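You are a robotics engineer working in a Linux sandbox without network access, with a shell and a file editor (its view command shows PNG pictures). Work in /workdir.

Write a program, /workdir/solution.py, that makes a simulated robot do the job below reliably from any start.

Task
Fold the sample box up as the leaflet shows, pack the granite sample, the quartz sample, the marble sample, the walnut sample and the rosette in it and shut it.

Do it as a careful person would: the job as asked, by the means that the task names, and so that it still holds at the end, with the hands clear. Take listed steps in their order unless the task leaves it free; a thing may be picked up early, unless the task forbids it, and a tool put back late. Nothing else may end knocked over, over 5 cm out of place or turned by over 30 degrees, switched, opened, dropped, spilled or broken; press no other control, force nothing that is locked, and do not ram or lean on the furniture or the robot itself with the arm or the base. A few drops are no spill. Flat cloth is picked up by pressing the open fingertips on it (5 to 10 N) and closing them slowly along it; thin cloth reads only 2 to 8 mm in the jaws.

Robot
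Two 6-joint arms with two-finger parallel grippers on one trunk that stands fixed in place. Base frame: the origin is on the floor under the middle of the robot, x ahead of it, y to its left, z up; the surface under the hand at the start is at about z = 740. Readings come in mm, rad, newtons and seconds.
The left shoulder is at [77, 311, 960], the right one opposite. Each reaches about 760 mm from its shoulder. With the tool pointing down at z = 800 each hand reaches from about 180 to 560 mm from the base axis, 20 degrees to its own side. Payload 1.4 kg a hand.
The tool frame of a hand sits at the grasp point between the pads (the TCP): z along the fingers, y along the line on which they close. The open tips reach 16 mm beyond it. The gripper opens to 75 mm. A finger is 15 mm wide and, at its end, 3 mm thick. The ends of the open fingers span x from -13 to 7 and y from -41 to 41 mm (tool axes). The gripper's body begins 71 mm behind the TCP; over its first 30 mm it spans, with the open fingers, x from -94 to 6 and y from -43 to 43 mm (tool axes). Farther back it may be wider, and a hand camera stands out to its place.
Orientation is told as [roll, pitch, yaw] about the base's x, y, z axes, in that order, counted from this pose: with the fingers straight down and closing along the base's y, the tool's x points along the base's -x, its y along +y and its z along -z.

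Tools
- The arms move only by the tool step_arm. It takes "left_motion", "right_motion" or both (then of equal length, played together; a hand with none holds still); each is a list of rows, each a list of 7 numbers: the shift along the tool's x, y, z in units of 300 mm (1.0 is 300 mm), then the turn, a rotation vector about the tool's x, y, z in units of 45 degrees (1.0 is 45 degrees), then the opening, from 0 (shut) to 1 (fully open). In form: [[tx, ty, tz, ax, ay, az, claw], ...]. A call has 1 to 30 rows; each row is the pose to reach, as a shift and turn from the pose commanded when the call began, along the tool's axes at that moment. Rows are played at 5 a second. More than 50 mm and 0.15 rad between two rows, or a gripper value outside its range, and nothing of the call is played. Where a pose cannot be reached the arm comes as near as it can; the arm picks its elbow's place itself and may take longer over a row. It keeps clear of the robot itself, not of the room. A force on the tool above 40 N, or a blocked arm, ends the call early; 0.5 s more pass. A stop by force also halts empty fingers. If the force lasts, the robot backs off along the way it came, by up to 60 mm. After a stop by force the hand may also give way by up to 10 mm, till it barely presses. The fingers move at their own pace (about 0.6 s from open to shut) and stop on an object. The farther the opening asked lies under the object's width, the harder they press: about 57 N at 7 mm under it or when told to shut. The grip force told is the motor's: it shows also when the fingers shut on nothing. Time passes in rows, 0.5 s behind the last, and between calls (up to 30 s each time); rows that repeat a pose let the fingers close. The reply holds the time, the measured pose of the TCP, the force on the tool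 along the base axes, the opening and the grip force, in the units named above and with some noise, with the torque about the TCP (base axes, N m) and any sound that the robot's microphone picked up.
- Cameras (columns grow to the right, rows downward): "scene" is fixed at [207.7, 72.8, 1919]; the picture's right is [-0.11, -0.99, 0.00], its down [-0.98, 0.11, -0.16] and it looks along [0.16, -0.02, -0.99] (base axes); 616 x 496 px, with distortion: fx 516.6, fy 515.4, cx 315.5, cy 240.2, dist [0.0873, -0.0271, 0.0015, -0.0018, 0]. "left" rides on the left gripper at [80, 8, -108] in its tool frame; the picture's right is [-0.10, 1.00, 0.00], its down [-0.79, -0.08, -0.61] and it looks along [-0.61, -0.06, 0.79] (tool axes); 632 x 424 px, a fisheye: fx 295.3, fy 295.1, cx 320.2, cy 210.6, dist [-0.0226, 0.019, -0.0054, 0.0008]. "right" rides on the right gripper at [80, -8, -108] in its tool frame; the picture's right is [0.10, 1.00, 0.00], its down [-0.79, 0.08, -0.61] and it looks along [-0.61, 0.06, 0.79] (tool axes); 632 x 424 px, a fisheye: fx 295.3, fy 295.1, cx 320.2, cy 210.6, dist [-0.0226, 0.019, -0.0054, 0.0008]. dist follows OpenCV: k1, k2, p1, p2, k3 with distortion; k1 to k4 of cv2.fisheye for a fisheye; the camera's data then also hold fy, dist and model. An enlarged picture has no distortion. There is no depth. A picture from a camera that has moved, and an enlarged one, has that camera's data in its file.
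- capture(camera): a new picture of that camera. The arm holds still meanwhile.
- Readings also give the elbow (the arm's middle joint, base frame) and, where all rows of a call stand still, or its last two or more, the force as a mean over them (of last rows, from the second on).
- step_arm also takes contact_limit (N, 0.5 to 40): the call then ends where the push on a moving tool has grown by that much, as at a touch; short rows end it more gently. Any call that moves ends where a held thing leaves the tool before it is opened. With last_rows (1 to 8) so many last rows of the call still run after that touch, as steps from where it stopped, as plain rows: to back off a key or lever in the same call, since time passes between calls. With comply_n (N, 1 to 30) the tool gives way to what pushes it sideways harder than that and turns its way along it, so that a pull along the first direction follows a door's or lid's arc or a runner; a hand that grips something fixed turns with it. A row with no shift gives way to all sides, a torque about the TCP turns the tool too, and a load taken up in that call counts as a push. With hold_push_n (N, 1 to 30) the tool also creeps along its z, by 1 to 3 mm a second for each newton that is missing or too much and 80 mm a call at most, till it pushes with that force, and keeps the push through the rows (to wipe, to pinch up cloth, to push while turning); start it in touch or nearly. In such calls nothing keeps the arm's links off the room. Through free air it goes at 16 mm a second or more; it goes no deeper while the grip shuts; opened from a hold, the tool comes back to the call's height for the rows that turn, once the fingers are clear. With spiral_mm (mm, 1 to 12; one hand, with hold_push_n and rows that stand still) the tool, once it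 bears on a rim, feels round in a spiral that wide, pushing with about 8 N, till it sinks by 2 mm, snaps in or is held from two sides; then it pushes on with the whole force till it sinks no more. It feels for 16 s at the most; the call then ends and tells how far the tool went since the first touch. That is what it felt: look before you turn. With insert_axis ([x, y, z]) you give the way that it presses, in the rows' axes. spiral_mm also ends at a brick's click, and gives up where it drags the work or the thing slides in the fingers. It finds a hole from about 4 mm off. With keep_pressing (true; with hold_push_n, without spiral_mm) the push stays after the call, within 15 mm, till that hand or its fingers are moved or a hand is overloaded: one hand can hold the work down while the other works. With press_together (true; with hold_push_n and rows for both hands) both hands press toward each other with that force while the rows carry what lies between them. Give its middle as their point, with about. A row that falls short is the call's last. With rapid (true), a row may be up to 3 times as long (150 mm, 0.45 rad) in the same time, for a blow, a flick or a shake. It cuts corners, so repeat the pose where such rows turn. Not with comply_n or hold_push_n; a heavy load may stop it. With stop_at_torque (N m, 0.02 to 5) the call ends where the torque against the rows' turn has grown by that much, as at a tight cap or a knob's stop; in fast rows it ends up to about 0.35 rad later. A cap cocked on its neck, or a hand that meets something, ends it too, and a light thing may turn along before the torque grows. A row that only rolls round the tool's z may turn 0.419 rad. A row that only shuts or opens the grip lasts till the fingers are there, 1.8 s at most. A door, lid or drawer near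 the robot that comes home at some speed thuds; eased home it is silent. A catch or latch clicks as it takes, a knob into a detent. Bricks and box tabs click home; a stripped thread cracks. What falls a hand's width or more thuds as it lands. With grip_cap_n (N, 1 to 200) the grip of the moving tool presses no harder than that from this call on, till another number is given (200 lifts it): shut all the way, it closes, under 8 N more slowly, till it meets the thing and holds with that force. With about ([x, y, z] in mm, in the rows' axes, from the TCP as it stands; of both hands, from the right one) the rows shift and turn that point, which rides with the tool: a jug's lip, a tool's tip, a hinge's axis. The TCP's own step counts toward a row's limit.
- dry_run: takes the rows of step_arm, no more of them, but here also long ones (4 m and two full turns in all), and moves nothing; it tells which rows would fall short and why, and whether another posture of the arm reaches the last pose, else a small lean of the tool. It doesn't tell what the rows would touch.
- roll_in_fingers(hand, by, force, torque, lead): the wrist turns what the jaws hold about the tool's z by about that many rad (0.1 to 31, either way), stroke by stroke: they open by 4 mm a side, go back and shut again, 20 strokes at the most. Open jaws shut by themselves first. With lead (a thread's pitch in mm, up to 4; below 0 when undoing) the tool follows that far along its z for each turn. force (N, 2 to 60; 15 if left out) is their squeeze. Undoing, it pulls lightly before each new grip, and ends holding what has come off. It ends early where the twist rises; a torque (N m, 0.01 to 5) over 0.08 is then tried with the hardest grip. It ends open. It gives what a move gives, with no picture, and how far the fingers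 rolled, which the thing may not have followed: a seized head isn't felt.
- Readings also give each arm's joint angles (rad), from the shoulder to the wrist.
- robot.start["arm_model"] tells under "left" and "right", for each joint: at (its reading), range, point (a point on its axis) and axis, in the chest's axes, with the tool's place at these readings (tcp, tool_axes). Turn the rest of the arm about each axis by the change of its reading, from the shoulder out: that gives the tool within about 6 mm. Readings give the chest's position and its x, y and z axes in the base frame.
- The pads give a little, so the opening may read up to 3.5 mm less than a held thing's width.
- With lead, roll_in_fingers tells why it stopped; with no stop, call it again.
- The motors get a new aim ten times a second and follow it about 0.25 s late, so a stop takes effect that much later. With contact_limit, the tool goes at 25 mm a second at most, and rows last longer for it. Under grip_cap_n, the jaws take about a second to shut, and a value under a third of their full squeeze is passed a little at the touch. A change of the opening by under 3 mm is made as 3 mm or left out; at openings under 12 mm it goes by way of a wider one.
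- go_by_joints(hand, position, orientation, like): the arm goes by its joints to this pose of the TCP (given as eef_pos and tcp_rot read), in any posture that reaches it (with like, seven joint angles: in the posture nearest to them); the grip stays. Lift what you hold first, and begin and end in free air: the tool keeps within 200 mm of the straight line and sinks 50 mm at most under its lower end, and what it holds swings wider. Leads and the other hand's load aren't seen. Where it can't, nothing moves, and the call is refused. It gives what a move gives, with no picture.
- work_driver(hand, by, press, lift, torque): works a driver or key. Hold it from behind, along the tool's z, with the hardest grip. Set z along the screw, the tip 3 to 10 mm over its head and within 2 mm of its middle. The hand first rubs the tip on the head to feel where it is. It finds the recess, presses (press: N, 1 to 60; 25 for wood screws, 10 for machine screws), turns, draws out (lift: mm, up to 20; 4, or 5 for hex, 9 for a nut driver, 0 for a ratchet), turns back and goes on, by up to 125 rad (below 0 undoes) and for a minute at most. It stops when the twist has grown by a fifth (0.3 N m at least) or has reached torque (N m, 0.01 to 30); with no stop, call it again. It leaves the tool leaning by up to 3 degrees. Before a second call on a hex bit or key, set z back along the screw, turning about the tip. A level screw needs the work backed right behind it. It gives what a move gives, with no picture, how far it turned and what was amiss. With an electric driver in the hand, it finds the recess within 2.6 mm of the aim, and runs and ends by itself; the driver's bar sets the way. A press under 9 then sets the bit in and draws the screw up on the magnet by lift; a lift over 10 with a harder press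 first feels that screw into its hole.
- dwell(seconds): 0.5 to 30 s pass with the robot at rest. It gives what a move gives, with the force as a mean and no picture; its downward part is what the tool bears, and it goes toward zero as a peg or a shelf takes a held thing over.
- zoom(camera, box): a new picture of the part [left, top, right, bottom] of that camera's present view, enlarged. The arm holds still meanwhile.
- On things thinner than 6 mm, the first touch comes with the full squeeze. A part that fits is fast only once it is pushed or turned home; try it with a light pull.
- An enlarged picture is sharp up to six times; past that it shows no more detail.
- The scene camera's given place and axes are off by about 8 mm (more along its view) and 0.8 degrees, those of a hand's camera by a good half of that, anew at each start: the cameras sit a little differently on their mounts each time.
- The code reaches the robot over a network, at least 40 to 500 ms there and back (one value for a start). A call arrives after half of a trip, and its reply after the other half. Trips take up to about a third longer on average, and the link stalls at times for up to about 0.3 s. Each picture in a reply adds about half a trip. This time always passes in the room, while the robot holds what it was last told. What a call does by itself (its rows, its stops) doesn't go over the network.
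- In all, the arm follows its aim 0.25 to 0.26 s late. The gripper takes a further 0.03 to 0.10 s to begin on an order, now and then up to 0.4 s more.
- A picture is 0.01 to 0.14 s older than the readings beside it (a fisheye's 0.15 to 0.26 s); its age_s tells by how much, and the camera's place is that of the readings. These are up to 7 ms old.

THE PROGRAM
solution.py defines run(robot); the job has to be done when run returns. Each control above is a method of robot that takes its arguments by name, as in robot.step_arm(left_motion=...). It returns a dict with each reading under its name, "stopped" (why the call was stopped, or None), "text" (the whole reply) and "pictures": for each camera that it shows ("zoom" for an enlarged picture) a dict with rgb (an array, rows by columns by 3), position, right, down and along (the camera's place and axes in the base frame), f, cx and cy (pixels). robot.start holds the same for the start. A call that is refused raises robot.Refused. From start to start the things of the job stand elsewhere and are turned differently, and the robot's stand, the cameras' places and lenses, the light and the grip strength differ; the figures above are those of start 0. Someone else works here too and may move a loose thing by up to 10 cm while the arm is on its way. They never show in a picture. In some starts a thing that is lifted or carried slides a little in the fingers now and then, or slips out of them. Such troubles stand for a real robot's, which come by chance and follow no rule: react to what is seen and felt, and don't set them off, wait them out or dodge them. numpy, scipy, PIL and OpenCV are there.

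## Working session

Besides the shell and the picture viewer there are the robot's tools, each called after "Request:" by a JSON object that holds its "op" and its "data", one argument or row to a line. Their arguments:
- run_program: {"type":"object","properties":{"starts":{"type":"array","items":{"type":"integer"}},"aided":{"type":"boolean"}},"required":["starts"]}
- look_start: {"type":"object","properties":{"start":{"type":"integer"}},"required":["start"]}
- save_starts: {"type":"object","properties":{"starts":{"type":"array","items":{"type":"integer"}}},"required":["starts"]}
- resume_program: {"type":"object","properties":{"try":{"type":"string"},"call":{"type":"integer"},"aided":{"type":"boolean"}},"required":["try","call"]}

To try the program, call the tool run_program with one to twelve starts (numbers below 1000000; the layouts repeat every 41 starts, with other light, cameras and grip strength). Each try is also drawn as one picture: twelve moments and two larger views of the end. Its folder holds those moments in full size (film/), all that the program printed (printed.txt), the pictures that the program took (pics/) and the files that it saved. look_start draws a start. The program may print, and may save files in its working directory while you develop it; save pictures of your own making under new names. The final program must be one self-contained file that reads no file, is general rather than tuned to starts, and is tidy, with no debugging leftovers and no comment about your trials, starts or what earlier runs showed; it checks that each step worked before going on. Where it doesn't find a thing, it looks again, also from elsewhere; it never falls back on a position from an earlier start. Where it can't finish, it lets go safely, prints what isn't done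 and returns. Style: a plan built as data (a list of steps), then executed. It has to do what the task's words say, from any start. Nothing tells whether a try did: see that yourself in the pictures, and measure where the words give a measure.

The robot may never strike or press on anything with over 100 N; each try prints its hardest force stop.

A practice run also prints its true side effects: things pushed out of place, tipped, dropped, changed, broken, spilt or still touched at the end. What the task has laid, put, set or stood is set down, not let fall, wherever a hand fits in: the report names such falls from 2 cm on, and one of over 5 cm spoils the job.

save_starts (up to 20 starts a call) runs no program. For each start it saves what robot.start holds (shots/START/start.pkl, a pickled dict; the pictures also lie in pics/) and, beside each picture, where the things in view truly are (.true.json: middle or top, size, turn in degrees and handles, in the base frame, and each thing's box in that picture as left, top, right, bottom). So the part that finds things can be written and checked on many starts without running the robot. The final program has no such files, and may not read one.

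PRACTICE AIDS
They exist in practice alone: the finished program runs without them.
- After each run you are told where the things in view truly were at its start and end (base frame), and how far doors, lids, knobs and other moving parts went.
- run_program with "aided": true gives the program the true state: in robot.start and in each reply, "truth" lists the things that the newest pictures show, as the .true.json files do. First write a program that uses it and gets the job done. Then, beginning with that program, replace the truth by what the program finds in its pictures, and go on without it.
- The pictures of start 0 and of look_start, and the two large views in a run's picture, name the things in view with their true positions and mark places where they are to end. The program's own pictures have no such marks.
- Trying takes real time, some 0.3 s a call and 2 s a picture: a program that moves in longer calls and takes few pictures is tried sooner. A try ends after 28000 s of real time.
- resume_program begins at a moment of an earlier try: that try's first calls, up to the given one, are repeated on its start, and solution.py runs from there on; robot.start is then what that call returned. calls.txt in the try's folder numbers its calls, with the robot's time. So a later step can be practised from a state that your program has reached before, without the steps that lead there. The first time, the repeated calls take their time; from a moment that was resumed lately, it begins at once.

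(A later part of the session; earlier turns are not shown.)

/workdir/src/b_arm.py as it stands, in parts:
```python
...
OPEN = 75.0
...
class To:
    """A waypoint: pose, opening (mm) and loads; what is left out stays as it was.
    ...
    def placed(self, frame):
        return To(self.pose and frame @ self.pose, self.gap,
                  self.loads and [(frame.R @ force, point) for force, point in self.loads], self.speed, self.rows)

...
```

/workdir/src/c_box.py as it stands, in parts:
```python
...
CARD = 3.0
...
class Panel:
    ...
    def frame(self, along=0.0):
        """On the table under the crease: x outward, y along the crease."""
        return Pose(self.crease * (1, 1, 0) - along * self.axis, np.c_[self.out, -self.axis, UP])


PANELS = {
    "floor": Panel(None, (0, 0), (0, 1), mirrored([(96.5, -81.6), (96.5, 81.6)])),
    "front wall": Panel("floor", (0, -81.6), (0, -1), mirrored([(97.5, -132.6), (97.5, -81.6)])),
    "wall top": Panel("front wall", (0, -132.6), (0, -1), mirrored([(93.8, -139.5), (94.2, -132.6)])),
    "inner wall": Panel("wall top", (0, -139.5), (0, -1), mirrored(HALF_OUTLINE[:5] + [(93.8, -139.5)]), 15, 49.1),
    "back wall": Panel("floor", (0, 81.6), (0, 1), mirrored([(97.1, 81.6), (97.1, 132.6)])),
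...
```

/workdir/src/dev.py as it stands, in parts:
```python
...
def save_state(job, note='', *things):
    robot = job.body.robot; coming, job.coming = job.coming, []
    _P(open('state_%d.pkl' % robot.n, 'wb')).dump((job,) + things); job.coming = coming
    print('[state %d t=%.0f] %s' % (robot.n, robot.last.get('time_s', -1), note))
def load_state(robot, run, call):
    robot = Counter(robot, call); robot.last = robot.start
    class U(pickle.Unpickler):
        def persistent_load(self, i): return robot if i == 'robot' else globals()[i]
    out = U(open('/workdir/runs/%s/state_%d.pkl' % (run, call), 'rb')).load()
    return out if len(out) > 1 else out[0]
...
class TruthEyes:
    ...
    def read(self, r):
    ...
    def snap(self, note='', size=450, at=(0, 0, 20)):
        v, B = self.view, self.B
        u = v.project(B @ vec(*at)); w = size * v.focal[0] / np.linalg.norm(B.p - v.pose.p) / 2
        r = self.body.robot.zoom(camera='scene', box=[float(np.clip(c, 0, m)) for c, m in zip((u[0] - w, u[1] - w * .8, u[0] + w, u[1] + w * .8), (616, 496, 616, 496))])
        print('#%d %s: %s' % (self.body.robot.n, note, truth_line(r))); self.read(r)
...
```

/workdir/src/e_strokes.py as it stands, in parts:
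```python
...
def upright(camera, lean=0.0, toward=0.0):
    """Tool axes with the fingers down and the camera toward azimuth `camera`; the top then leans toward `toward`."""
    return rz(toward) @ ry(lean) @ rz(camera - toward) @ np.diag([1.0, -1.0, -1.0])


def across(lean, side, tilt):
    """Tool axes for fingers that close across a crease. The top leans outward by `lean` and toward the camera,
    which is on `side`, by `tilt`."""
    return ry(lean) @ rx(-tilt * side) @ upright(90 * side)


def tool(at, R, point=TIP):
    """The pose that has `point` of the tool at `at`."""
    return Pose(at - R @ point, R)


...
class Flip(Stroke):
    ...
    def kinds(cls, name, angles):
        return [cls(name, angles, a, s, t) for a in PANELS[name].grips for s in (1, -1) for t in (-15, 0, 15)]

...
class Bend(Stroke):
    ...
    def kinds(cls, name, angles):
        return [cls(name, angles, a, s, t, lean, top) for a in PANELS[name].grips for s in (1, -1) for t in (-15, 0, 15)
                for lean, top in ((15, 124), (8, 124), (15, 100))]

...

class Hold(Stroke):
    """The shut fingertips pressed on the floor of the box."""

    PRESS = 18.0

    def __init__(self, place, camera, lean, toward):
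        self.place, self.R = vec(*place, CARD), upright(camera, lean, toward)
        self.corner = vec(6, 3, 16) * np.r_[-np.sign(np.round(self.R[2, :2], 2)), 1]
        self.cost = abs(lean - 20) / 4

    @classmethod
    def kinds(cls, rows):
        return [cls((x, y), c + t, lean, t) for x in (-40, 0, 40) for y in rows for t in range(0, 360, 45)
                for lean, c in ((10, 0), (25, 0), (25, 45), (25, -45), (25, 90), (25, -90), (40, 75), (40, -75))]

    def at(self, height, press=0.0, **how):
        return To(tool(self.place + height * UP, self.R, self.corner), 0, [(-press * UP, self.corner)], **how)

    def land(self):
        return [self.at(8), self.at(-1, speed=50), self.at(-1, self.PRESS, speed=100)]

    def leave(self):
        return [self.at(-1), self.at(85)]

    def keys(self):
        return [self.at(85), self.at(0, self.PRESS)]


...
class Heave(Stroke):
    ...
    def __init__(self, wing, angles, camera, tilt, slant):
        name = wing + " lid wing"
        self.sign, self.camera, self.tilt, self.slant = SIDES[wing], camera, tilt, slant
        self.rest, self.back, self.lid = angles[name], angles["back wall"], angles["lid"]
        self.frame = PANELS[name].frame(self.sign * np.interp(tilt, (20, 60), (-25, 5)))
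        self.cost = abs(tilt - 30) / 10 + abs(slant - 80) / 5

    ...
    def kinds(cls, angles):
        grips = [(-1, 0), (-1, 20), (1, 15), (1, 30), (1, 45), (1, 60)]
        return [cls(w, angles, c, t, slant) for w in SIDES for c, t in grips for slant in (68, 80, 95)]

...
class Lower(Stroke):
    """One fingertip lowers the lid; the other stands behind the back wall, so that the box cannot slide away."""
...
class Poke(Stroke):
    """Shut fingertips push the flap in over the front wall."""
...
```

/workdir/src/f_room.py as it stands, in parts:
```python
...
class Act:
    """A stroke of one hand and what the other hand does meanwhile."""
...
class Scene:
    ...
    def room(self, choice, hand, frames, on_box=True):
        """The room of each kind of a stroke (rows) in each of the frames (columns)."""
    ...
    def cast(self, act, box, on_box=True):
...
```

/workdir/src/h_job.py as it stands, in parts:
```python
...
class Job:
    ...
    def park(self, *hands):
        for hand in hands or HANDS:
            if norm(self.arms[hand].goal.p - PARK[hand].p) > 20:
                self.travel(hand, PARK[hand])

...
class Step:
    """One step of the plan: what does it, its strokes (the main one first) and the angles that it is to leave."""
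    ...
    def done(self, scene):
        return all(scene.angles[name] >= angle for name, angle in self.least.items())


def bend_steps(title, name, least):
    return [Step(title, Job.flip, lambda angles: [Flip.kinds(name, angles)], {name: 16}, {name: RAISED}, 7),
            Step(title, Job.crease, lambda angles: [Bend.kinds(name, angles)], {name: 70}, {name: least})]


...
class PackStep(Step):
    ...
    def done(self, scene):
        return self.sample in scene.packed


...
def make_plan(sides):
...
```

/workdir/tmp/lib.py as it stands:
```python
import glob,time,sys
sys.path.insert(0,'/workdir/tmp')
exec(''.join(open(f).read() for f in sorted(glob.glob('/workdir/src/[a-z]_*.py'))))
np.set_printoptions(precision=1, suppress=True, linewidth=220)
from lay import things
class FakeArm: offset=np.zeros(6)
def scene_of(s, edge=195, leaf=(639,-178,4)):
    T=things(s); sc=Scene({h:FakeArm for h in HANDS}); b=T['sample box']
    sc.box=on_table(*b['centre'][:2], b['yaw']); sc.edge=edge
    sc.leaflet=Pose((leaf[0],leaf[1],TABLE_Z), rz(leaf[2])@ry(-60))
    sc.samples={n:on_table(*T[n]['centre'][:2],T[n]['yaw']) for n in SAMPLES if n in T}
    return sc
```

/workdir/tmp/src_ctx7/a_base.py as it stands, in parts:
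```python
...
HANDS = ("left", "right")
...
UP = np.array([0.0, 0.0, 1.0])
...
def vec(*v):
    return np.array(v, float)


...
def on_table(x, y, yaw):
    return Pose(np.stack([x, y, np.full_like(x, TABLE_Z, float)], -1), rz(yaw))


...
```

```bash
cd /workdir && cat src/h_job.py
```

```text
# ----------------------------------------------------------------- the job

PARK = {hand: Pose((235, s * 480, 960), rz(-s * 50) @ TOOL_DOWN) for hand, s in (("left", 1), ("right", -1))}
RAISED = 13.0    # a panel that stands off the table by this angle can be forked


def differ(a, b):
    """How far the corners of the box lie apart at two poses."""
    return norm(a.p - b.p) + 2 * abs(wrap(a.yaw() - b.yaw()))


class Job:
    def __init__(self, robot):
        self.body = Body(robot)
        self.arms = self.body.arms
        self.scene = Scene(self.arms)
        self.eyes = Eyes(self.body, self.scene)
        self.coming = []

    # Moving about

    def way_room(self, hand, stops, gap, laden):
        """The room along a way by the joints: at its tightest, and at its two ends."""
        scene, other = self.scene, self.arms[OTHER[hand]]
        stops = np.clip(stops, LOWEST + 1, HIGHEST - 1)
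        q = np.concatenate([np.linspace(a, b, 10) for a, b in zip(stops, stops[1:])]) + self.arms[hand].offset
        tools, body = tool_at(hand, q), balls(hand, q)
        rooms = [apart(body, balls(other.name, other.q + other.offset)), (scene.off_furniture(body) - BALL_RADII).min(-1),
                 tools.p[:, 2] - TABLE_Z - 40]
        if scene.box:
            card = tools.inv().spread(scene.box @ card_points(scene.angles))
            rooms.append(off_hand(card, 50 if laden else gap).min(-1))
            if laden:
                rooms.append(outside(card, vec(-42, -30, -10), vec(42, 30, 22)).min(-1))
        rooms = np.array(rooms)
        return (rooms - np.minimum(rooms[:, [0, -1]].min(1) - 3, 20)[:, None]).min()

    def travel(self, hand, goal, gap=None, laden=False):
        """Takes a hand through free air."""
        arm = self.arms[hand]
        gap = arm.gap if gap is None else gap
        start, end = arm.q_goal, arm.solve(goal)
        ways = [[end]]
        for height in (870, 930, 1000, 1080):
            first, last = (arm.solve(p.shifted(UP * max(0, height - p.p[2]))) for p in (arm.goal, goal))
            ways += [[first, last, end], [first, arm.solve(PARK[hand].shifted(UP * max(0, height - 960))), last, end]]
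        ways = ways[:1] + ways[1::2] + ways[2::2]
        rooms = [self.way_room(hand, [start] + way, gap, laden) for way in ways]
        stop = self.body.move({hand: self.body.swing(hand, ways[np.argmax(np.minimum(rooms, 0))], gap) + [To(rows=2)]}, rapid=not laden)
        if arm.in_doubt and not stop:
            self.body.wait(0.6)
            arm.recover_aim()
            stop = self.body.move({hand: [To(goal, gap, rows=2)]})
        return stop

    def park(self, *hands):
        for hand in hands or HANDS:
            if norm(self.arms[hand].goal.p - PARK[hand].p) > 20:
                self.travel(hand, PARK[hand])

    def hover(self, hand, stroke):
        """Takes a hand to where a stroke begins and looks; tells whether the box is about where it was thought to be."""
        box, first = self.scene.box, stroke.keys()[0]
        stop = self.travel(hand, box @ first.pose, first.gap)
        self.eyes.check_box(hand)
        return not stop and differ(box, self.scene.box) < 25

    def play(self, hand, way, box=None, cap=200):
        return self.body.move({hand: way}, box or self.scene.box, grip_cap_n=cap)

    # Making room

    def carry(self, hand, pick, boxes):
        self.park(OTHER[hand])
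        if not self.hover(hand, self.scene.handles()[pick]):
            return False
        handle, end = self.scene.handles()[pick], boxes[-1]
        way = [to.placed(self.scene.box) for to in handle.land()] + [handle.at(out=2).placed(box) for box in boxes[1:]]
        stop = self.play(hand, way + [handle.at(rows=3).placed(end)], Pose())
        self.scene.box = self.arms[hand].pose @ handle.at().pose.inv()
        self.scene.box = on_table(*self.scene.box.p[:2], self.scene.box.yaw())
        self.play(hand, handle.leave())
        self.eyes.check_box(hand)
        return not stop and differ(end, self.scene.box) < 30

    def arrange(self, step):
        """Finds a hand with room for the step, carrying the box where it must."""
        scene = self.scene
        for attempt in range(6):
            act = step.act(scene.angles)
            cast = scene.cast(act, scene.box)
            if cast.score > (9 if attempt == 0 else -5) and cast.room > 7:
                break
            legs = scene.carrying(act, self.wishes(step))
            if legs is None and cast.room <= TIGHT and scene.samples:
                self.clear_away()
            elif not legs:
                break
            else:
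                all(self.carry(*leg) for leg in legs)
        else:
            cast = scene.cast(step.act(scene.angles), scene.box)
        if cast.room <= 0:
            raise Trouble("no hand has room for it")
        return cast

    def wishes(self, step):
        angles, acts = self.scene.angles, []
        for before, after in zip([step] + self.coming, self.coming[:3]):
            angles = {**angles, **before.leaves}
            acts.append(after.act(angles))
        return acts

    def begin(self, step):
        """Has the helping hand hold the box and the main hand hover; gives the main hand and the strokes."""
        for _ in range(4):
            cast = self.arrange(step)
            hand, helper = cast.hand, OTHER[cast.hand]

            def strokes():
                return [kinds[i] for kinds, i in zip(step.kinds(self.scene.angles), cast.picks)]

            if len(cast.picks) > 1:
                self.park(hand)
                if not self.hover(helper, strokes()[1]):
                    continue
                holder = strokes()[1]
                self.play(helper, holder.land())
                self.hover(hand, strokes()[0])
                return hand, [strokes()[0], holder] + strokes()[2:]
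            self.park(helper)
            if self.hover(hand, strokes()[0]):
                return hand, strokes()
        raise Trouble("the box does not stay in its place")

    def finish(self, hand, stroke, holder=None):
        box = self.scene.box
        self.play(hand, stroke.leave())
        if holder:
            self.play(OTHER[hand], holder.leave(), box)

    # Folding

    def flip(self, step):
        hand, (flip,) = self.begin(step)
        roll = 0
        stop = self.play(hand, flip.land()) or self.play(hand, [To(gap=0)], cap=flip.SQUEEZE)
        if not stop and flip.gripped(self.arms[hand].width):
            for k in (1, 2):
                stop = stop or self.play(hand, flip.roll(roll, k * flip.ROLL / 2), cap=flip.SQUEEZE + k % 2)
                roll = roll if stop else k * flip.ROLL / 2
        self.play(hand, flip.leave(roll))
        self.eyes.check_box(hand, step.leaves)

    def crease(self, step):
        """Forks a panel, bends it over, holds it there till the crease has set and lets it spring back."""
        hand, strokes = self.begin(step)
        if not self.play(hand, strokes[0].fork() + strokes[0].bend()):
            self.body.wait(4)
        self.finish(hand, *strokes)
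        self.eyes.check_box(hand, step.leaves)

    def backing(self, hand, roll, box, finger=1):
        """Where the tip of the finger that backs the front wall is."""
        arm = self.arms[hand]
        return box.inv() @ (arm.pose @ vec(0, finger * roll.side * arm.width / 2, 16))

    def back_up(self, hand, roll, gap, load):
        """Plays a waypoint of the beak and moves its aim till the backing fingertip holds the wall upright."""
        for _ in range(4):
            if self.play(hand, [roll.beak(gap, load)]):
                return False
            miss = -84 - self.backing(hand, roll, self.scene.box)[1]
            print(gap, load, 'lead', roll.lead, tip(self, hand, vec(0, roll.side * self.arms[hand].width / 2, 16)))
            if abs(miss) < 2.5:
                return True
            roll.lead += 0.8 * miss
        return False

    def roll(self, step):
        hand, (roll, holder, *pinches, second) = self.begin(step)
        first = next(pinch for pinch in pinches if pinch.name != second.name)
        helper, box, self.body.heard = OTHER[hand], self.scene.box, ""
        N = lambda h, text: (print(tip(self, hand, vec(0, roll.side * self.arms[hand].width / 2, 16)), '|', tip(self, helper)), self.eyes.note(h, text))
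        self.play(hand, roll.land() + roll.stand())
        ok = self.back_up(hand, roll, 70, 0) and not self.play(hand, [roll.beak(24, 0)]) and self.back_up(hand, roll, 24, 1)
        N(hand, "beak")
        if not ok or abs(self.backing(hand, roll, box)[2] - 38) > 11: raise Trouble('beak')
        self.play(helper, holder.leave())
        self.scene.angles.update(roll.moves)
        self.travel(helper, box @ first.keys()[0].pose, first.keys()[0].gap)
        self.play(helper, first.land())
        N(helper, "A")
        self.play(helper, first.leave())
        self.travel(helper, box @ second.keys()[0].pose, second.keys()[0].gap)
        self.play(helper, second.land(10))
        N(helper, "B")
        save_state(self, 'B', hand, roll, second)
        self.roll2(step, hand, roll, second)

    def roll2(self, step, hand, roll, second):
        helper = OTHER[hand]
        N = lambda h, text: (print(tip(self, hand, vec(0, -roll.side * self.arms[hand].width / 2, 16))), self.eyes.note(h, text))
        roll.lead = 0
        self.play(hand, roll.roll())
        N(hand, "rolled")
        self.play(helper, second.leave())
        self.park(helper)
        height = 60
        for press in (16, 24, 24, 30, 30, 30, 30, 30):
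            self.play(hand, [roll.push(height - 5, press)])
            self.body.wait(1)
            height = self.backing(hand, roll, self.scene.box, -1)[2]
            N(hand, "pushed %d" % press)
            if height < 35:
                break
        self.play(hand, [roll.palm(0, 22, rows=6)])
        N(hand, "squeezed " + self.body.heard)
        for k in range(11):
            self.play(hand, [To(rows=1)])
            self.play(hand, [roll.palm(0, 30)], cap=7)
            self.body.wait(3.5)
            N(hand, "pressed " + self.body.heard)
        self.finish(hand, roll)
        self.eyes.check_box(hand, step.leaves)

    # Packing

    def reach_for(self, hand, name, stroke):
        """Takes a hand to where a stroke on a sample begins and looks; tells whether the sample is still about there."""
        place, first = self.scene.samples[name], stroke.keys()[0]
        self.park(OTHER[hand])
        stop = self.travel(hand, place @ first.pose, first.gap)
        self.eyes.check_sample(hand, name)
        return not stop and name in self.scene.samples and differ(place, self.scene.samples[name]) < 30

    def slide(self, name, least_y=-999):
        way = self.scene.sliding(name, least_y)
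        if way is None:
            return False
        hand, slide = way
        if self.reach_for(hand, name, slide):
            place = self.scene.samples[name]
            self.play(hand, slide.draw(), place)
            print(tip(self, hand), 'slide', name, place.p, place.yaw(), '->', place @ (slide.way * slide.length), 'lean', np.degrees(np.arccos(-slide.R[2, 2])))
            self.eyes.note(hand, 'drawn')
            self.play(hand, slide.leave(), place)
            self.scene.samples[name] = place @ Pose(slide.way * slide.length)
            self.eyes.check_sample(hand, name)
            print('  now', self.scene.samples[name].p, self.scene.samples[name].yaw())
        return True

    def pack(self, step):
        name, scene, arm = step.sample, self.scene, self.arms["left"]
        self.arrange(step)
        grips = scene.grips(name)
        if grips is None:
            self.slide(name)
            return
        take, put = grips
        if not self.reach_for("left", name, take):
            return
        place = scene.samples[name]
        self.play("left", [take.at(22, OPEN), take.at(0, OPEN, speed=80), take.at(0, take.width + 6, rows=2)], place)
        self.play("left", [To(gap=0), take.at(0), take.at(68, speed=100)], place, take.FORCE)
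        print(tip(self, 'left'))
        if abs(arm.width - take.width + 1) < 5:
            del scene.samples[name]
            self.travel("left", scene.box @ put.keys()[0].pose, laden=True)
            self.eyes.check_box("left")
            self.play("left", [put.at(65), put.at(8, speed=100), put.at(-2, speed=40), To(rows=2)], cap=take.FORCE)
            print(tip(self, 'left'))
            self.eyes.note("left", 'put')
            self.play("left", [put.at(0, put.width + 7, rows=3), put.at(25, put.width + 7, speed=80), put.at(75, put.width)])
        self.eyes.check_sample("left", name)

    # Shutting

    def steer(self, tucks, goals, leads, rounds):
        """Plays a waypoint of both hands and moves their aims till the fingertips are there."""
        box = self.scene.box
        for _ in range(rounds):
            if self.body.move({h: [goals[h].placed(Pose(leads[h])), To(rows=2)] for h in tucks}, box):
                return False
            misses = {h: goals[h].pose @ TIP - box.inv() @ (self.arms[h].pose @ TIP) for h in tucks}
            print('   ', *[(h[0], misses[h], leads[h]) for h in HANDS])
            for h in tucks:
                leads[h] = np.clip(leads[h] + misses[h] * (0.9, 0.7, 0.7), -22, 22)
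            if max(np.abs(m * (2, 1, 1)).max() for m in misses.values()) < 3:
                break
        return True


class Step:
    """One step of the plan: what does it, its strokes (the main one first) and the angles that it is to leave."""

    def __init__(self, title, do, kinds, leaves, least, tries=4):
        self.title, self.do, self.kinds, self.leaves, self.least, self.tries = title, do, kinds, leaves, least, tries

    def act(self, angles):
        return Act(angles, *self.kinds(angles))

    def done(self, scene):
        return all(scene.angles[name] >= angle for name, angle in self.least.items())


def bend_steps(title, name, least):
    return [Step(title, Job.flip, lambda angles: [Flip.kinds(name, angles)], {name: 16}, {name: RAISED}, 7),
            Step(title, Job.crease, lambda angles: [Bend.kinds(name, angles)], {name: 70}, {name: least})]


def ear_step(name):
    return Step(f"fold the {name} in", Job.crease, lambda angles: [Twist.kinds(name, angles), Hold.kinds((-25, 0, 25))], {name: 63}, {name: 52})


class PackStep(Step):
    def __init__(self, name):
        super().__init__(f"pack the {name}", Job.pack, lambda angles: [Put.kinds(name)], {}, {}, 10)
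        self.sample = name

    def done(self, scene):
        return self.sample in scene.packed


def roll_kinds(angles):
    right, left = (Pinch.kinds(side + " side", angles, (95,), (-50, -25, 0, 25, 50)) for side in SIDES)
    return [Roll.kinds(angles), Hold.kinds((20, 40)), right, left, right + left]


def make_plan(sides):
    plan = []
    for side in sides:
        plan += bend_steps(f"fold the {side} side up", side + " side", 61)
    plan += bend_steps("crease the inner wall", "inner wall", 58)
    for name in (sides[0] + " lid wing", sides[1] + " lid wing", "lid flap"):
        plan += bend_steps(f"crease the {name}", name, 61)
    plan += [ear_step(f"{side} {end} ear") for end in ("front", "back") for side in sides]
    plan += [Step("lift the back wall", Job.crease, lambda angles: [Heave.kinds(angles), Hold.kinds((-40, -10))],
                  {"back wall": 34}, {"back wall": 29}),
             Step("fold the back wall up", Job.crease, lambda angles: [Shove.kinds(angles), Hold.kinds((-58, -45))],
                  {"back wall": 52}, {"back wall": 47}),
             Step("fold the front wall up", Job.crease, lambda angles: [Raise.kinds(angles), Hold.kinds((10, 35))],
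                  {"front wall": 36}, {"front wall": 26}),
             Step("roll the inner wall in", Job.roll, roll_kinds,
                  {"front wall": 90, "wall top": 85, "inner wall": 95, "right side": 89, "left side": 89}, {"front wall": 84, "wall top": 68}, 1)]
    plan += [PackStep(name) for name in SAMPLES]
    return plan
```

```bash
cd /workdir && cat src/b_arm.py src/dev.py; cat exp/e44.py
```

```text
# ------------------------------------------------------------------ motion

FRICTION_LAG = vec(0.17, 0.36, 0.23, 0.17, 0.23, 0.17)    # degrees that a joint trails its aim
GIVE = np.degrees(1 / vec(80, 80, 80, 10, 10, 10))        # degrees per N m that a joint yields
SAG = vec(0, 0.035, 0.04, 0.35, 0.1, 0)                   # the same for what the readings don't show
LONGEST_LAG, LAG_PER_NEWTON = 42.0, 4.0                   # mm; an arm that trails its aim by more counts as blocked,
WIDEST_LAG = 8.4                                          # and so does one whose big joints trail by more degrees
OPEN = 75.0
TIP = vec(0, 0, 16)
NO_PUSH = np.zeros(6)


def camera_pose(picture):
    R = np.c_[picture["right"], picture["down"], picture["along"]]
    return Pose(picture["position"], Rotation.from_matrix(R).as_matrix())


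class Arm:
    """One arm. Poses are true ones: the readings corrected by the calibration."""

    def __init__(self, name, start):
        self.name = name
        self.offset = np.zeros(6)
        self.read(start)
        self.mount_told = self.told.inv() @ camera_pose(start["pictures"][name])
        self.mount = self.mount_told
        self.gap, self.in_doubt = OPEN, False
        self.aim_at_reading()

    def read(self, reply):
        n = self.name
        self.told = Pose(reply[n + "_eef_pos"], Rotation.from_euler("xyz", reply[n + "_tcp_rot"]).as_matrix() @ TOOL_DOWN)
        self.q = joints_for(n, self.told)
        self.width, self.grip = reply[n + "_gripper_width"], reply[n + "_grip_force"]
        self.force = np.array(reply[n + "_wrist_force"])

    def aim_at_reading(self):
        self.aim, self.q_goal, self.lead, self.push = self.told, self.q, np.zeros(6), NO_PUSH

    def recover_aim(self):
        """At rest in free air: where the arm is well off its goal after a stop, so is the commanded pose."""
        off = tool_at(self.name, self.q_goal).inv() @ self.told
        if norm(off.p) > 3.5 or norm(log_rot(off.R)) > 0.025:
            self.aim = self.aim @ off
        self.in_doubt = False

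    def bend(self, q):
        return self.offset + SAG * weight_torques(self.name, q)

    def pose_at(self, q):
        return tool_at(self.name, q + self.bend(q))

    @property
    def pose(self):
        return self.pose_at(self.q)

    @property
    def goal(self):
        return self.pose_at(self.q_goal)

    def solve(self, goal):
        """The joint readings at which the tool truly has this pose."""
        q = joints_for(self.name, goal)
        return q - self.bend(q)

    def next_aim(self, goal, push):
        """The pose to command so that the tool gets to `goal` and exerts the wrench `push`."""
        q = self.solve(goal)
        self.lead = np.clip(self.lead + 3 * (q - self.q_goal), -FRICTION_LAG, FRICTION_LAG)
        self.q_goal, self.push = q, push
        give = GIVE * joint_torques(self.name, q, push)
        excess = norm(tool_at(self.name, q + give).p - tool_at(self.name, q).p) - LAG_PER_NEWTON * norm(push[:3])
        q = q + self.lead + give / max(1, excess / LONGEST_LAG, np.abs(give[:3]).max() / WIDEST_LAG)
        return tool_at(self.name, np.clip(q, LOWEST + 0.2, HIGHEST - 0.2))


class To:
    """A waypoint: pose, opening (mm) and loads; what is left out stays as it was.

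    A load is a force (N) that the tool is to exert and the point of the tool where it does so."""

    def __init__(self, pose=None, gap=None, loads=None, speed=150.0, rows=1):
        self.pose, self.gap, self.loads, self.speed, self.rows = pose, gap, loads, speed, rows

    def placed(self, frame):
        return To(self.pose and frame @ self.pose, self.gap,
                  self.loads and [(frame.R @ force, point) for force, point in self.loads], self.speed, self.rows)

    def wrench(self, pose):
        return sum((np.r_[force, np.cross(pose.R @ point, force)] for force, point in self.loads), NO_PUSH)


class Body:
    """Both arms and the cameras."""

    def __init__(self, robot):
        self.robot = robot
        self.arms = {h: Arm(h, robot.start) for h in HANDS}
        self.heard = ""

    def take(self, reply):
        self.heard += str(reply.get("heard") or "")
        for arm in self.arms.values():
            arm.read(reply)
        return reply

    def wait(self, seconds):
        self.take(self.robot.dwell(seconds=seconds))

    @staticmethod
    def rows_of(arm, way):
        pose, gap, push, rows = arm.goal, arm.gap, arm.push, []
        for to in way:
            end = to.pose or pose
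            end_gap = gap if to.gap is None else float(np.clip(to.gap, 0, OPEN))
            end_push = push if to.loads is None else to.wrench(end)
            travel = max(norm(end.p - pose.p), norm((end_push - push)[:3]) * 2.5)
            turn = norm(log_rot(end.R @ pose.R.T))
            n = int(np.ceil(max(to.rows, travel / (to.speed / 5), turn / (to.speed / 1500)) - 1e-6))
            for t in np.arange(1, n + 1) / n:
                rows.append((pose.towards(end, t), gap + t * (end_gap - gap), push + t * (end_push - push)))
            pose, gap, push = end, end_gap, end_push
        return rows

    def move(self, ways, frame=None, **options):
        """Plays waypoints, {hand: [waypoint, ...]}, given in `frame`; returns why it was stopped, or None."""
        rows = {h: self.rows_of(self.arms[h], [to.placed(frame) if frame else to for to in way]) for h, way in ways.items()}
        longest = vec(47, 0.14) * (3 if options.get("rapid") else 1)
        aims = [{h: (self.arms[h].aim, self.arms[h].gap) for h in rows}]
        for i in range(max(len(r) for r in rows.values())):
            last, new = aims[-1], {}
            for h, r in rows.items():
                pose, gap, push = r[min(i, len(r) - 1)]
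                new[h] = (self.arms[h].next_aim(pose, push), gap)
            steps = [last[h][0].inv() @ new[h][0] for h in rows]
            n = int(max((vec(norm(d.p), norm(log_rot(d.R))) / longest).max() for d in steps)) + 1
            aims += [{h: (last[h][0].towards(new[h][0], k / n), new[h][1]) for h in rows} for k in range(1, n + 1)]
        for first in range(1, len(aims), 30):
            motion = {}
            for h in rows:
                arm = self.arms[h]
                origin, motion[h + "_motion"] = arm.aim.inv(), []
                for arm.aim, arm.gap in (row[h] for row in aims[first:first + 30]):
                    d = origin @ arm.aim
                    motion[h + "_motion"].append([*(d.p / 300), *(log_rot(d.R) / (np.pi / 4)), arm.gap / OPEN])
            reply = self.take(self.robot.step_arm(**motion, **options))
            for h in rows:
                self.arms[h].in_doubt |= any("out of reach" in key for key in reply)
            if reply["stopped"]:
                for arm in self.arms.values():
                    arm.in_doubt = True
                    arm.aim_at_reading()
                return reply["stopped"]
        return None

    def swing(self, hand, stops, gap=None):
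        """Waypoints that take the arm by its joints through the joint angles `stops`."""
        arm, way = self.arms[hand], []
        q = arm.q_goal
        for end in np.clip(stops, LOWEST + 1, HIGHEST - 1):
            poses = tool_at(hand, q + np.outer(np.linspace(0, 1, 9), end - q))
            turn = sum(norm(log_rot(b @ a.T)) for a, b in zip(poses.R, poses.R[1:]))
            n = int(np.ceil(max(norm(np.diff(poses.p, axis=0)).sum() / 70, turn / 0.26)))
            way += [To(arm.pose_at(q + (end - q) * k / n), gap, [], speed=1000) for k in range(1, n + 1)]
            q = end
        return way

    def look(self, hand):
        """A picture of a hand's camera, placed by the calibration."""
        arm = self.arms[hand]
        return View(self.robot.capture(camera=hand)["pictures"][hand], arm.pose @ arm.mount)


# ---- development helpers
import pickle, os, time
np.set_printoptions(precision=1, suppress=True, linewidth=200)
SHORT = {'right side': 'RS', 'left side': 'LS', 'right front ear': 'RFE', 'left front ear': 'LFE', 'right back ear': 'RBE', 'left back ear': 'LBE',
         'front wall': 'FW', 'wall top': 'WT', 'inner wall': 'IW', 'back wall': 'BW', 'lid': 'LID', 'lid flap': 'FLAP', 'right lid wing': 'RW', 'left lid wing': 'LW'}
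def truth_line(reply):
    o = []
    for t in reply.get('truth', []):
        n = t['name'][11:]
        if t['name'] == 'sample box': o.insert(0, 'box %s y%d t%s' % ([int(c) for c in t['centre']], t['yaw'] % 360, t['tilt']))
        elif n in SHORT and abs(t['now']) > 1.5: o.append('%s=%.0f' % (SHORT[n], t['now']))
    return ' '.join(o)
class Counter:
    def __init__(self, robot, n=0):
        self._r, self.n, self.start, self.Refused = robot, n, robot.start, robot.Refused
    def __getattr__(self, name):
        def call(**kw):
            try:
                r = getattr(self._r, name)(**kw)
            finally:
                self.n += 1
            self.last = r
            if name in ('zoom', 'capture') and 'heard' in r['text']: print('  <%d %s heard %s>' % (self.n, name, r.get('heard')))
            odd = [l for l in r["text"].split("\n") if not l.startswith("stopped") and name in ('step_arm', 'go_by_joints', 'dwell') and not l.startswith(('time_s', 'left_', 'right_', 'chest ')) and 'joints allow a turn' not in l and 'stops so far' not in l]
            if odd or r['stopped']: print('  <%d %s of %d rows: %s | %s>' % (self.n, name, len(kw.get('left_motion') or kw.get('right_motion') or ()), str(r["stopped"])[:75], " / ".join(odd)[:90]))
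            return r
        return call
class _P(pickle.Pickler):
    def persistent_id(self, o):
        if isinstance(o, Counter): return 'robot'
        if (isinstance(o, type) or callable(o)) and globals().get(getattr(o, '__name__', '')) is o and getattr(o, '__module__', '') == __name__: return o.__name__
def save_state(job, note='', *things):
    robot = job.body.robot; coming, job.coming = job.coming, []
    _P(open('state_%d.pkl' % robot.n, 'wb')).dump((job,) + things); job.coming = coming
    print('[state %d t=%.0f] %s' % (robot.n, robot.last.get('time_s', -1), note))
def load_state(robot, run, call):
    robot = Counter(robot, call); robot.last = robot.start
    class U(pickle.Unpickler):
        def persistent_load(self, i): return robot if i == 'robot' else globals()[i]
    out = U(open('/workdir/runs/%s/state_%d.pkl' % (run, call), 'rb')).load()
    return out if len(out) > 1 else out[0]
def tip(job, h, point=(0, 0, 16)):
    a, F = job.arms[h], job.scene.box
    d = a.told.inv() @ a.aim
    return '%s tip %s goal %s F %s w %.1f g %.0f off %.0f/%.2f' % (h[0], F.inv() @ (a.pose @ point), F.inv() @ (a.goal @ point), F.R.T @ a.force, a.width, a.grip, norm(d.p), norm(log_rot(d.R)))
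class TruthEyes:
    def __init__(self, body, scene):
        self.body, self.scene, self.fix, self.now, self.B = body, scene, Pose(), {}, None
        self.read(body.robot.start); self.use()
    def read(self, r):
        T = {t['name']: t for t in r['truth']}
        self.now.update({n[11:]: t['now'] for n, t in T.items() if 'now' in t})
        self.things = {n: T[n] for n in SAMPLES if n in T}
        self.T = T
        if 'sample box' not in T: return
        a, b = [(0, 0)], [T['sample box']['centre'][:2]]
        for n in ('right side', 'left side', 'front wall', 'back wall'):
            if 'sample box ' + n in T: a.append(PANELS[n].crease[:2]); b.append(T['sample box ' + n]['pivot'][:2])
        a, b = np.array(a, float), np.array(b, float)
        yaw = T['sample box']['yaw']
        if len(a) >= 4:
            za, zb = (a - a.mean(0)) @ (1, 1j), (b - b.mean(0)) @ (1, 1j)
            yaw = yaw + 0.7 * wrap(np.degrees(np.angle((zb * za.conj()).sum())) - yaw)
        p = b.mean(0) - rz(yaw)[:2, :2] @ a.mean(0)
        self.B = on_table(p[0], p[1], yaw)
        self.T = T
    def infer(self):
        T = self.T
        if 'sample box back wall' not in T and 'sample box lid' in T:
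            y, z = (self.B.inv() @ T['sample box lid']['pivot'])[1:] - (81.6, 1.5)
            self.now['back wall'] = float(np.degrees(np.arctan2(z, y)))
    def use(self):
        self.infer()
        self.scene.box = self.fix @ self.B; self.scene.angles.update(self.now)
        for n, t in self.things.items():
            P = self.fix @ on_table(*t['centre'][:2], t['yaw']); inb = self.scene.box.inv() @ P
            if not hasattr(self.scene, 'packed'): self.scene.packed = {}
            if abs(inb.p[0]) < 96 and abs(inb.p[1]) < 80 and t['centre'][2] < 775:
                self.scene.packed[n] = inb; self.scene.samples.pop(n, None)
            elif t['centre'][2] < 751.5: self.scene.samples[n] = P
    def log(self, h, note, quiet=False):
        body = self.body; v = body.look(h); r = body.robot.last; a = body.arms[h]
        before = (self.scene.box.p, self.scene.box.R, dict(self.scene.angles))
        self.read(r); B = self.fix @ self.B
        if not quiet: print('#%d %s %s: %s' % (body.robot.n, h, note, truth_line(r)))
        pickle.dump(dict(picture=r['pictures'][h], pose=(v.pose.p, v.pose.R), q=a.q, width=a.width, hand=h, note=note, truth=r['truth'], now=dict(self.now), before=before,
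                         B=(B.p, B.R), fix=(self.fix.p, self.fix.R), tools={k: (b.pose.p, b.pose.R, b.width, b.q + b.offset) for k, b in body.arms.items()}), open('look_%03d.pkl' % body.robot.n, 'wb'))
        return v
    def check_box(self, h, expected=None):
        self.log(h, str(expected or 'hover'), not expected); self.use()
    def check_sample(self, h, name):
        self.log(h, name, True); self.use()
        if name in self.scene.packed: print('packed', name, self.scene.packed[name].p, '%.0f' % self.scene.packed[name].yaw(), self.things.get(name, {}).get('centre'))
    def note(self, h, text, w=230):
        if not NOTES: return
        r = self.body.robot.zoom(camera=h, box=[320 - w, 424 - w * 1.34, 320 + w, 424]); self.read(r)
        print('#%d %s %s: %s' % (self.body.robot.n, h, text, truth_line(r)))
    def snap(self, note='', size=450, at=(0, 0, 20)):
        v, B = self.view, self.B
        u = v.project(B @ vec(*at)); w = size * v.focal[0] / np.linalg.norm(B.p - v.pose.p) / 2
        r = self.body.robot.zoom(camera='scene', box=[float(np.clip(c, 0, m)) for c, m in zip((u[0] - w, u[1] - w * .8, u[0] + w, u[1] + w * .8), (616, 496, 616, 496))])
        print('#%d %s: %s' % (self.body.robot.n, note, truth_line(r))); self.read(r)
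NOTES = True
def dev_calibrate(job):
    body, blank, shots = job.body, job.scene.box, []
    job.park()
    for h in HANDS:
        arm = body.arms[h]
        c = blank.p
        az = np.degrees(np.arctan2(c[1] - SHOULDER[h][1], c[0] - 60))
        for roll, pitch, spin, dist in ((0, -5, 0, 300), (-25, -10, 30, 230), (25, -20, 80, 260), (-20, 10, 95, 300), (0, -30, 0, 280), (25, -10, -30, 230), (20, 10, -95, 300), (-25, -20, -80, 260)):
            R = rz(az) @ rx(roll) @ ry(pitch) @ rz(spin) @ TOOL_DOWN
            best = None
            for k in range(8):
                d = R @ unit([-0.45, 0, 0.89])
                cam = c - d * dist - rz(az) @ vec(20 * k, 0, 0)
                P = Pose(cam - R @ vec(80, 0, -108), R)
                P.p[2] = max(P.p[2], 830)
                if job.scene.arm_room(h, arm.solve(P)) > 6: best = P; break
            if best is None: continue
            job.travel(h, best); body.wait(0.5)
            seen, H, n = fit_blank(job.eyes.log(h, 'cal', True), blank)
            if n > 60: shots.append((h, arm.q.copy(), seen, H))
        job.park(h)
    place, miss = calibrate(body.arms, shots, blank)
    print('cal', len(shots), miss, place.p, place.yaw(), [a.offset for a in body.arms.values()])
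    job.eyes.fix = place @ blank.inv(); job.eyes.use()
def dev_job(robot, edge, leaf):
    job = Job(Counter(robot)); job.eyes = TruthEyes(job.body, job.scene); job.eyes.view = View(robot.start['pictures']['scene'])
    job.scene.edge, job.scene.leaflet = edge, Pose((leaf[0], leaf[1], TABLE_Z), rz(leaf[2]) @ ry(-60))
    dev_calibrate(job)
    sc = job.scene
    job.sides = sorted(SIDES, key=lambda d: -sc.cast(Act(sc.angles, Flip.kinds(d + ' side', sc.angles)), sc.box).score)
    return job
def dev_run(job, first=0, last=None):
    plan = make_plan(job.sides)
    for i, step in list(enumerate(plan))[first:last]:
        job.coming = plan[i + 1:]
        save_state(job, 'before step %d %s' % (i, step.title))
        for _ in range(step.tries):
            if step.done(job.scene): break
            step.do(job, step)
        if not step.done(job.scene):
            print('FAILED', step.title); break
    save_state(job, 'end')
class Tuck: pass
def run(robot):
    job, h, s, p = load_state(robot, '078_start39', 586)
    sc = job.scene; job.body.heard = ''; o = OTHER[h]
    def N(text):
        job.eyes.snap(text, 330, (0, 0, 60)); job.eyes.infer(); a = job.eyes.now
        print('      op %.0f' % (180 - a['back wall'] - a['lid']), tip(job, 'right')[:62], '|', tip(job, 'left')[:60], job.body.heard)
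    def S(opening, along, press, pull=0.0):
        to = s.at(opening, press=press, speed=30)
        to.pose = to.pose.shifted(lid_point(90, opening, along) - lid_point(90, opening, 80))
        to.loads.append((vec(0, -pull, 0), TIP))
        return to
    job.play(h, [S(26, 40, 3.3), To(rows=2)]); N('near hinge')
    p.along = 0
    job.play(o, [p.at(-100, speed=100), To(rows=2)]); N('front')
    lead = 0
    for k in range(5):
        job.body.move({h: [S(24, 40, 3.3, 1.8), To(rows=2)], o: [p.at(-65 + lead, 66, push=2.5), To(rows=2)]}, sc.box); N('poke')
        if job.eyes.now['lid flap'] > 103: break
        lead += 5
    for a in (17, 12, 8):
        job.play(h, [S(a, 40, 4.2, 1.8), To(rows=2)]); N('lower %d' % a)
    job.body.move({h: [S(8, 40, 4.2), To(rows=2)], o: p.leave()}, sc.box); N('poker off')
    save_state(job, 'in', h, s, p)
    for f in (6, 12, 20):
        job.play(h, [S(0, 60, f), To(rows=4)]); N('press %d' % f)
    save_state(job, 'pressed', h, s, p)
    job.play(h, [S(0, 60, 0)] + s.leave()); N('left'); job.body.wait(8); N('later')
    job.eyes.log('left', 'after'); job.eyes.log('right', 'after'); job.eyes.use()
    save_state(job, 'end')
```

```bash
cd /workdir && cat > tmp/t14.py <<'E'
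exec(open('/workdir/tmp/lib.py').read())
sc=scene_of(39); sc.samples={}
A0={'right side':89,'left side':89,'front wall':90,'wall top':82,'inner wall':98,'back wall':44,'lid':-1,'lid flap':70,'right lid wing':92,'left lid wing':92,
 'right front ear':90,'left front ear':90,'right back ear':80,'left back ear':80}
sc.angles.update(A0); A1={**sc.angles,'back wall':60,'lid':46}
a1=Act(A1,Lower.kinds(A1),Poke.kinds())
print(a1.choices[0].clear); print(a1.choices[1].clear)
for yaw in (150,180,210,240,270,300):
    B=on_table(400,-30,yaw)
    print(yaw,[[sc.room(c,h,B[None]).max().round() for h in HANDS] for c in a1.choices])
E
python3 tmp/t14.py; grep -n "^def \|^class \|^[A-Z_]* *=" src/a_base.py src/d_view.py | cut -c1-150
```

```text
[-44.7 -44.5 -44.3 -45.  -29.2 -48.  -44.3 -45.7 -77.6 -44.8 -44.9 -44.7 -77.6 -44.8 -44.9 -44.7 -29.2 -48.  -44.3 -45.7 -44.7 -44.5 -44.3 -45. ]
[17.3 33.  39.8 17.5 35.8 43.2 43.2 27.3 46.3 46.3 46.3 45.6 36.4 39.8 39.8 39.8 38.4 43.2 43.2 42.8 45.5 46.3 46.3 44.7  6.6 39.8 39.8 39.8 28.3 43.2 43.2 43.2 45.6 46.3 46.3 45.1  6.6 39.8 39.8 39.8 28.3 43.2 43.2
 43.2 45.6 46.3 46.3 45.1 36.4 39.8 39.8 39.8 38.4 43.2 43.2 42.8 45.5 46.3 46.3 44.7 17.3 33.  39.8 17.5 35.8 43.2 43.2 27.3 46.3 46.3 46.3 45.6]
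150 [[np.float64(-50.0), np.float64(-50.0)], [np.float64(25.0), np.float64(-78.0)]]
180 [[np.float64(-50.0), np.float64(-50.0)], [np.float64(25.0), np.float64(25.0)]]
210 [[np.float64(-50.0), np.float64(-50.0)], [np.float64(25.0), np.float64(25.0)]]
240 [[np.float64(-50.0), np.float64(-50.0)], [np.float64(25.0), np.float64(25.0)]]
270 [[np.float64(-50.0), np.float64(-50.0)], [np.float64(24.0), np.float64(24.0)]]
300 [[np.float64(-50.0), np.float64(-50.0)], [np.float64(25.0), np.float64(25.0)]]
src/a_base.py:10:HANDS = ("left", "right")
src/a_base.py:11:OTHER = {"left": "right", "right": "left"}
src/a_base.py:12:TABLE_Z = 740.0
src/a_base.py:13:UP = np.array([0.0, 0.0, 1.0])
src/a_base.py:14:TOOL_DOWN = np.diag([-1.0, 1.0, -1.0])
src/a_base.py:17:class Trouble(Exception):
src/a_base.py:23:def vec(*v):
src/a_base.py:27:def unit(v):
src/a_base.py:32:def norm(v):
src/a_base.py:36:def sin(deg):
src/a_base.py:40:def cos(deg):
src/a_base.py:44:def wrap(deg, period=360.0):
src/a_base.py:48:def rot(v):
src/a_base.py:53:def log_rot(R):
src/a_base.py:57:def about(axis, deg):
src/a_base.py:64:def rx(deg):
src/a_base.py:68:def ry(deg):
src/a_base.py:72:def rz(deg):
src/a_base.py:76:class Pose:
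src/a_base.py:115:def turn_about(point, R):
src/a_base.py:120:def on_table(x, y, yaw):
src/a_base.py:124:def nudge(pose, x):
src/a_base.py:131:SHOULDER = {"left": vec(60, 300, 960), "right": vec(60, -300, 960)}
src/a_base.py:133:FOREARM_KINK = np.degrees(np.arctan2(60, 245))
src/a_base.py:134:WRIST_TO_TCP = vec(44, 0, 166.3)
src/a_base.py:135:LOWEST = vec(-145, -88, FOREARM_KINK + 12, -88, -88, -118)
src/a_base.py:136:HIGHEST = vec(145, 118, 175, 88, 88, 118)
src/a_base.py:137:LINK_MASS = vec(1.47, 0.98, 0.47, 0.40, 0.70)
src/a_base.py:140:def arm_points(hand, q):
src/a_base.py:150:def tool_at(hand, q):
src/a_base.py:155:def joints_for(hand, pose):
src/a_base.py:173:def joint_room(q):
src/a_base.py:178:def joint_axes(hand, q):
src/a_base.py:187:def joint_torques(hand, q, wrench):
src/a_base.py:194:def weight_torques(hand, q):
src/d_view.py:5:class View:
src/d_view.py:33:def sample(image, uv, outside=0):
src/d_view.py:43:def dark_mask(view):
src/d_view.py:50:def find_edges(image, blocked, uv, normal, reach):
src/d_view.py:64:def fit_blank(view, blank, reaches=(30, 20, 12, 8, 5, 3, 3)):
src/d_view.py:94:def calibrate(arms, shots, blank):
```

```bash
cd /workdir && grep -n "state" runs/054_start39/printed.txt | cut -c1-110 | tail -14; cat exp/e30.py; grep -n "^#" runs/054_start39/printed.txt | tail -6 | cut -c1-170; cat mk.sh
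```

```text
25:[state 155 t=-1] before step 7 crease the right lid wing
27:[state 161 t=-1] before step 8 crease the left lid wing
30:[state 177 t=-1] before step 9 crease the left lid wing
32:[state 183 t=-1] before step 10 crease the lid flap
35:[state 199 t=-1] before step 11 crease the lid flap
37:[state 205 t=-1] before step 12 fold the right front ear in
39:[state 221 t=-1] before step 13 fold the left front ear in
41:[state 238 t=-1] before step 14 fold the right back ear in
43:[state 250 t=-1] before step 15 fold the left back ear in
45:[state 268 t=-1] before step 16 fold the back wall up
48:[state 290 t=-1] before step 17 fold the back wall up
52:[state 335 t=-1] before step 18 fold the front wall up
55:[state 346 t=-1] before step 19 roll the inner wall in
115:[state 522 t=-1] end
def run(robot):
    job = dev_job(robot, 195, (639, -178, 4))
    dev_run(job)
    job.park(); job.eyes.snap('end')
109:#513 left palm: box [327, -105, 762] y198 t12 FW=90 IW=120 WT=58 LFE=90 RFE=90 LS=88 RS=88 LBE=61 RBE=62
110:#516 left pressed : box [327, -106, 764] y198 t14 FW=90 IW=120 WT=59 LFE=90 RFE=90 LS=88 RS=88 LBE=61 RBE=62
111:#518 left pressed : box [327, -106, 764] y198 t14 FW=90 IW=120 WT=59 LFE=90 RFE=90 LS=88 RS=88 LBE=61 RBE=62
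112:#520 left pressed : box [327, -106, 765] y198 t14 FW=90 IW=120 WT=59 LFE=90 RFE=90 LS=88 RS=88 LBE=61 RBE=62
113:#522 left {'front wall': 90, 'wall top': 85, 'inner wall': 95, 'right side': 89, 'left side': 89}: box [321, -86, 783] y197 t17 IW=101 FW=88 WT=40 LFE=89 RFE=89 LS=87
116:#524 end: box [370, 155, 765] y173 t14 RFE=73 WT=31 IW=70 FW=49 LFE=73 RS=73 FLAP=69 LS=73 RBE=61
#!/bin/bash
cd /workdir; cat src/[a-z]_*.py src/dev.py "$1" > solution.py; python3 -c "import solution"
```

```bash
cd /workdir && python3 - <<'E'
import re
s=open('src/e_strokes.py').read()
s=s.replace('''class Hold(Stroke):''','''class Flatten(Stroke):
    """One fingertip pins the lid; the other finger closes on a standing wing or flap and lays it down, so that it
    springs back past upright."""

    LEAN, PIN, WIDE, NARROW = 22.0, 55.0, 72.0, 22.0

    def __init__(self, name, along, side, tilt):
        self.frame, self.side, self.tilt = PANELS[name].frame(along), side, tilt
        self.touches, self.cost = (name,), abs(tilt) / 3 + abs(along) / 30

    @classmethod
    def kinds(cls, name):
        return [cls(name, a, s, t) for a in PANELS[name].grips for s in (1, -1) for t in (-15, 0, 15)]

    def at(self, gap, out=0.0, up=0.0, pin=0.0, lay=0.0, **how):
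        inner, outer = vec(6 * np.sign(self.tilt), -self.side * (gap / 2 + 3), 16), vec(0, self.side * gap / 2, 16)
        pose = tool(vec(out - self.PIN, 0, CARD + up), across(-self.LEAN, self.side, self.tilt), inner)
        return To(pose, gap, [(-pin * UP, inner), (-lay * UP, outer)], **how).placed(self.frame)

    def fork(self):
        return [self.at(OPEN, 22, 10), self.at(OPEN, 0, 6, speed=80), self.at(self.WIDE, 0, -1, 12, speed=100)]

    def bend(self):
        return [self.at(gap, 0, -1, 12, lay, rows=3) for gap, lay in ((60, 2), (48, 5), (36, 8), (self.NARROW, 10))] + [To(rows=2)]

    def leave(self):
        return [self.at(45, 0, -1, 8, 3, rows=3), self.at(self.WIDE, 0, -1, 4, rows=4), self.at(OPEN, 4, 6), self.at(OPEN, 8, 55)]

    def keys(self):
        return [self.at(OPEN, 22, 60), self.fork()[0], self.fork()[-1], self.bend()[-2]]


class Hold(Stroke):''')
s=s.replace("for slant in (68, 80, 95)]","for slant in (84, 95, 104)]").replace("abs(slant - 80) / 5","abs(slant - 95) / 5")
open('src/e_strokes.py','w').write(s)
s=open('src/h_job.py').read()
s=s.replace('''        plan += bend_steps(f"crease the {name}", name, 61)
''','''        plan += bend_steps(f"crease the {name}", name, 55) + [flatten_step(name)]
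''')
s=s.replace('''def ear_step(name):''','''def flatten_step(name):
    return Step(f"crease the {name} well", Job.crease, lambda angles: [Flatten.kinds(name)], {name: 95}, {name: 88})


def ear_step(name):''')
open('src/h_job.py','w').write(s)
E
cat > exp/e45.py <<'E'
class Tuck: pass
def run(robot):
    job = load_state(robot, '054_start39', 268)
    sc = job.scene
    if not hasattr(sc, 'packed'): sc.packed = {}
    plan = make_plan(job.sides)
    plan = [flatten_step(n) for n in ('right lid wing', 'left lid wing', 'lid flap')] + plan[19:23]
    for i, step in enumerate(plan):
        job.coming = plan[i + 1:]
        save_state(job, 'before %s' % step.title)
        for _ in range(min(step.tries, 2)):
            if step.done(sc): break
            step.do(job, step)
        if not step.done(sc):
            print('FAILED', step.title); break
    job.park(); job.eyes.snap('end')
    save_state(job, 'end')
E
./mk.sh exp/e45.py; cat > tmp/t15.py <<'E'
exec(open('/workdir/tmp/lib.py').read())
print([ (i,s.title) for i,s in enumerate(make_plan(['right','left']))][17:24])
sc=scene_of(39); sc.samples={}
sc.angles.update({'right side':70,'left side':70,'inner wall':70,'lid flap':70,'right lid wing':70,'left lid wing':70})
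for n in ('right lid wing','left lid wing','lid flap'):
    a=Act(sc.angles,Flatten.kinds(n))
    print(n, a.choices[0].clear.max(), [[round(sc.cast(a,on_table(x,-100,yaw)).room) for x in (340,420,500)] for yaw in (150,195,240)])
E
python3 tmp/t15.py
```

```text
[(17, 'fold the right back ear in'), (18, 'fold the left back ear in'), (19, 'lift the back wall'), (20, 'fold the back wall up'), (21, 'fold the front wall up'), (22, 'roll the inner wall in'), (23, 'pack the granite sample')]
right lid wing 166.23422490949463 [[-99, 25, 25], [25, 25, 12], [25, -99, -99]]
left lid wing 166.23422490949463 [[7, 25, 25], [25, 25, 24], [25, -99, -99]]
lid flap 163.870409280138 [[-99, 25, 25], [25, 25, 25], [25, 4, -99]]
```

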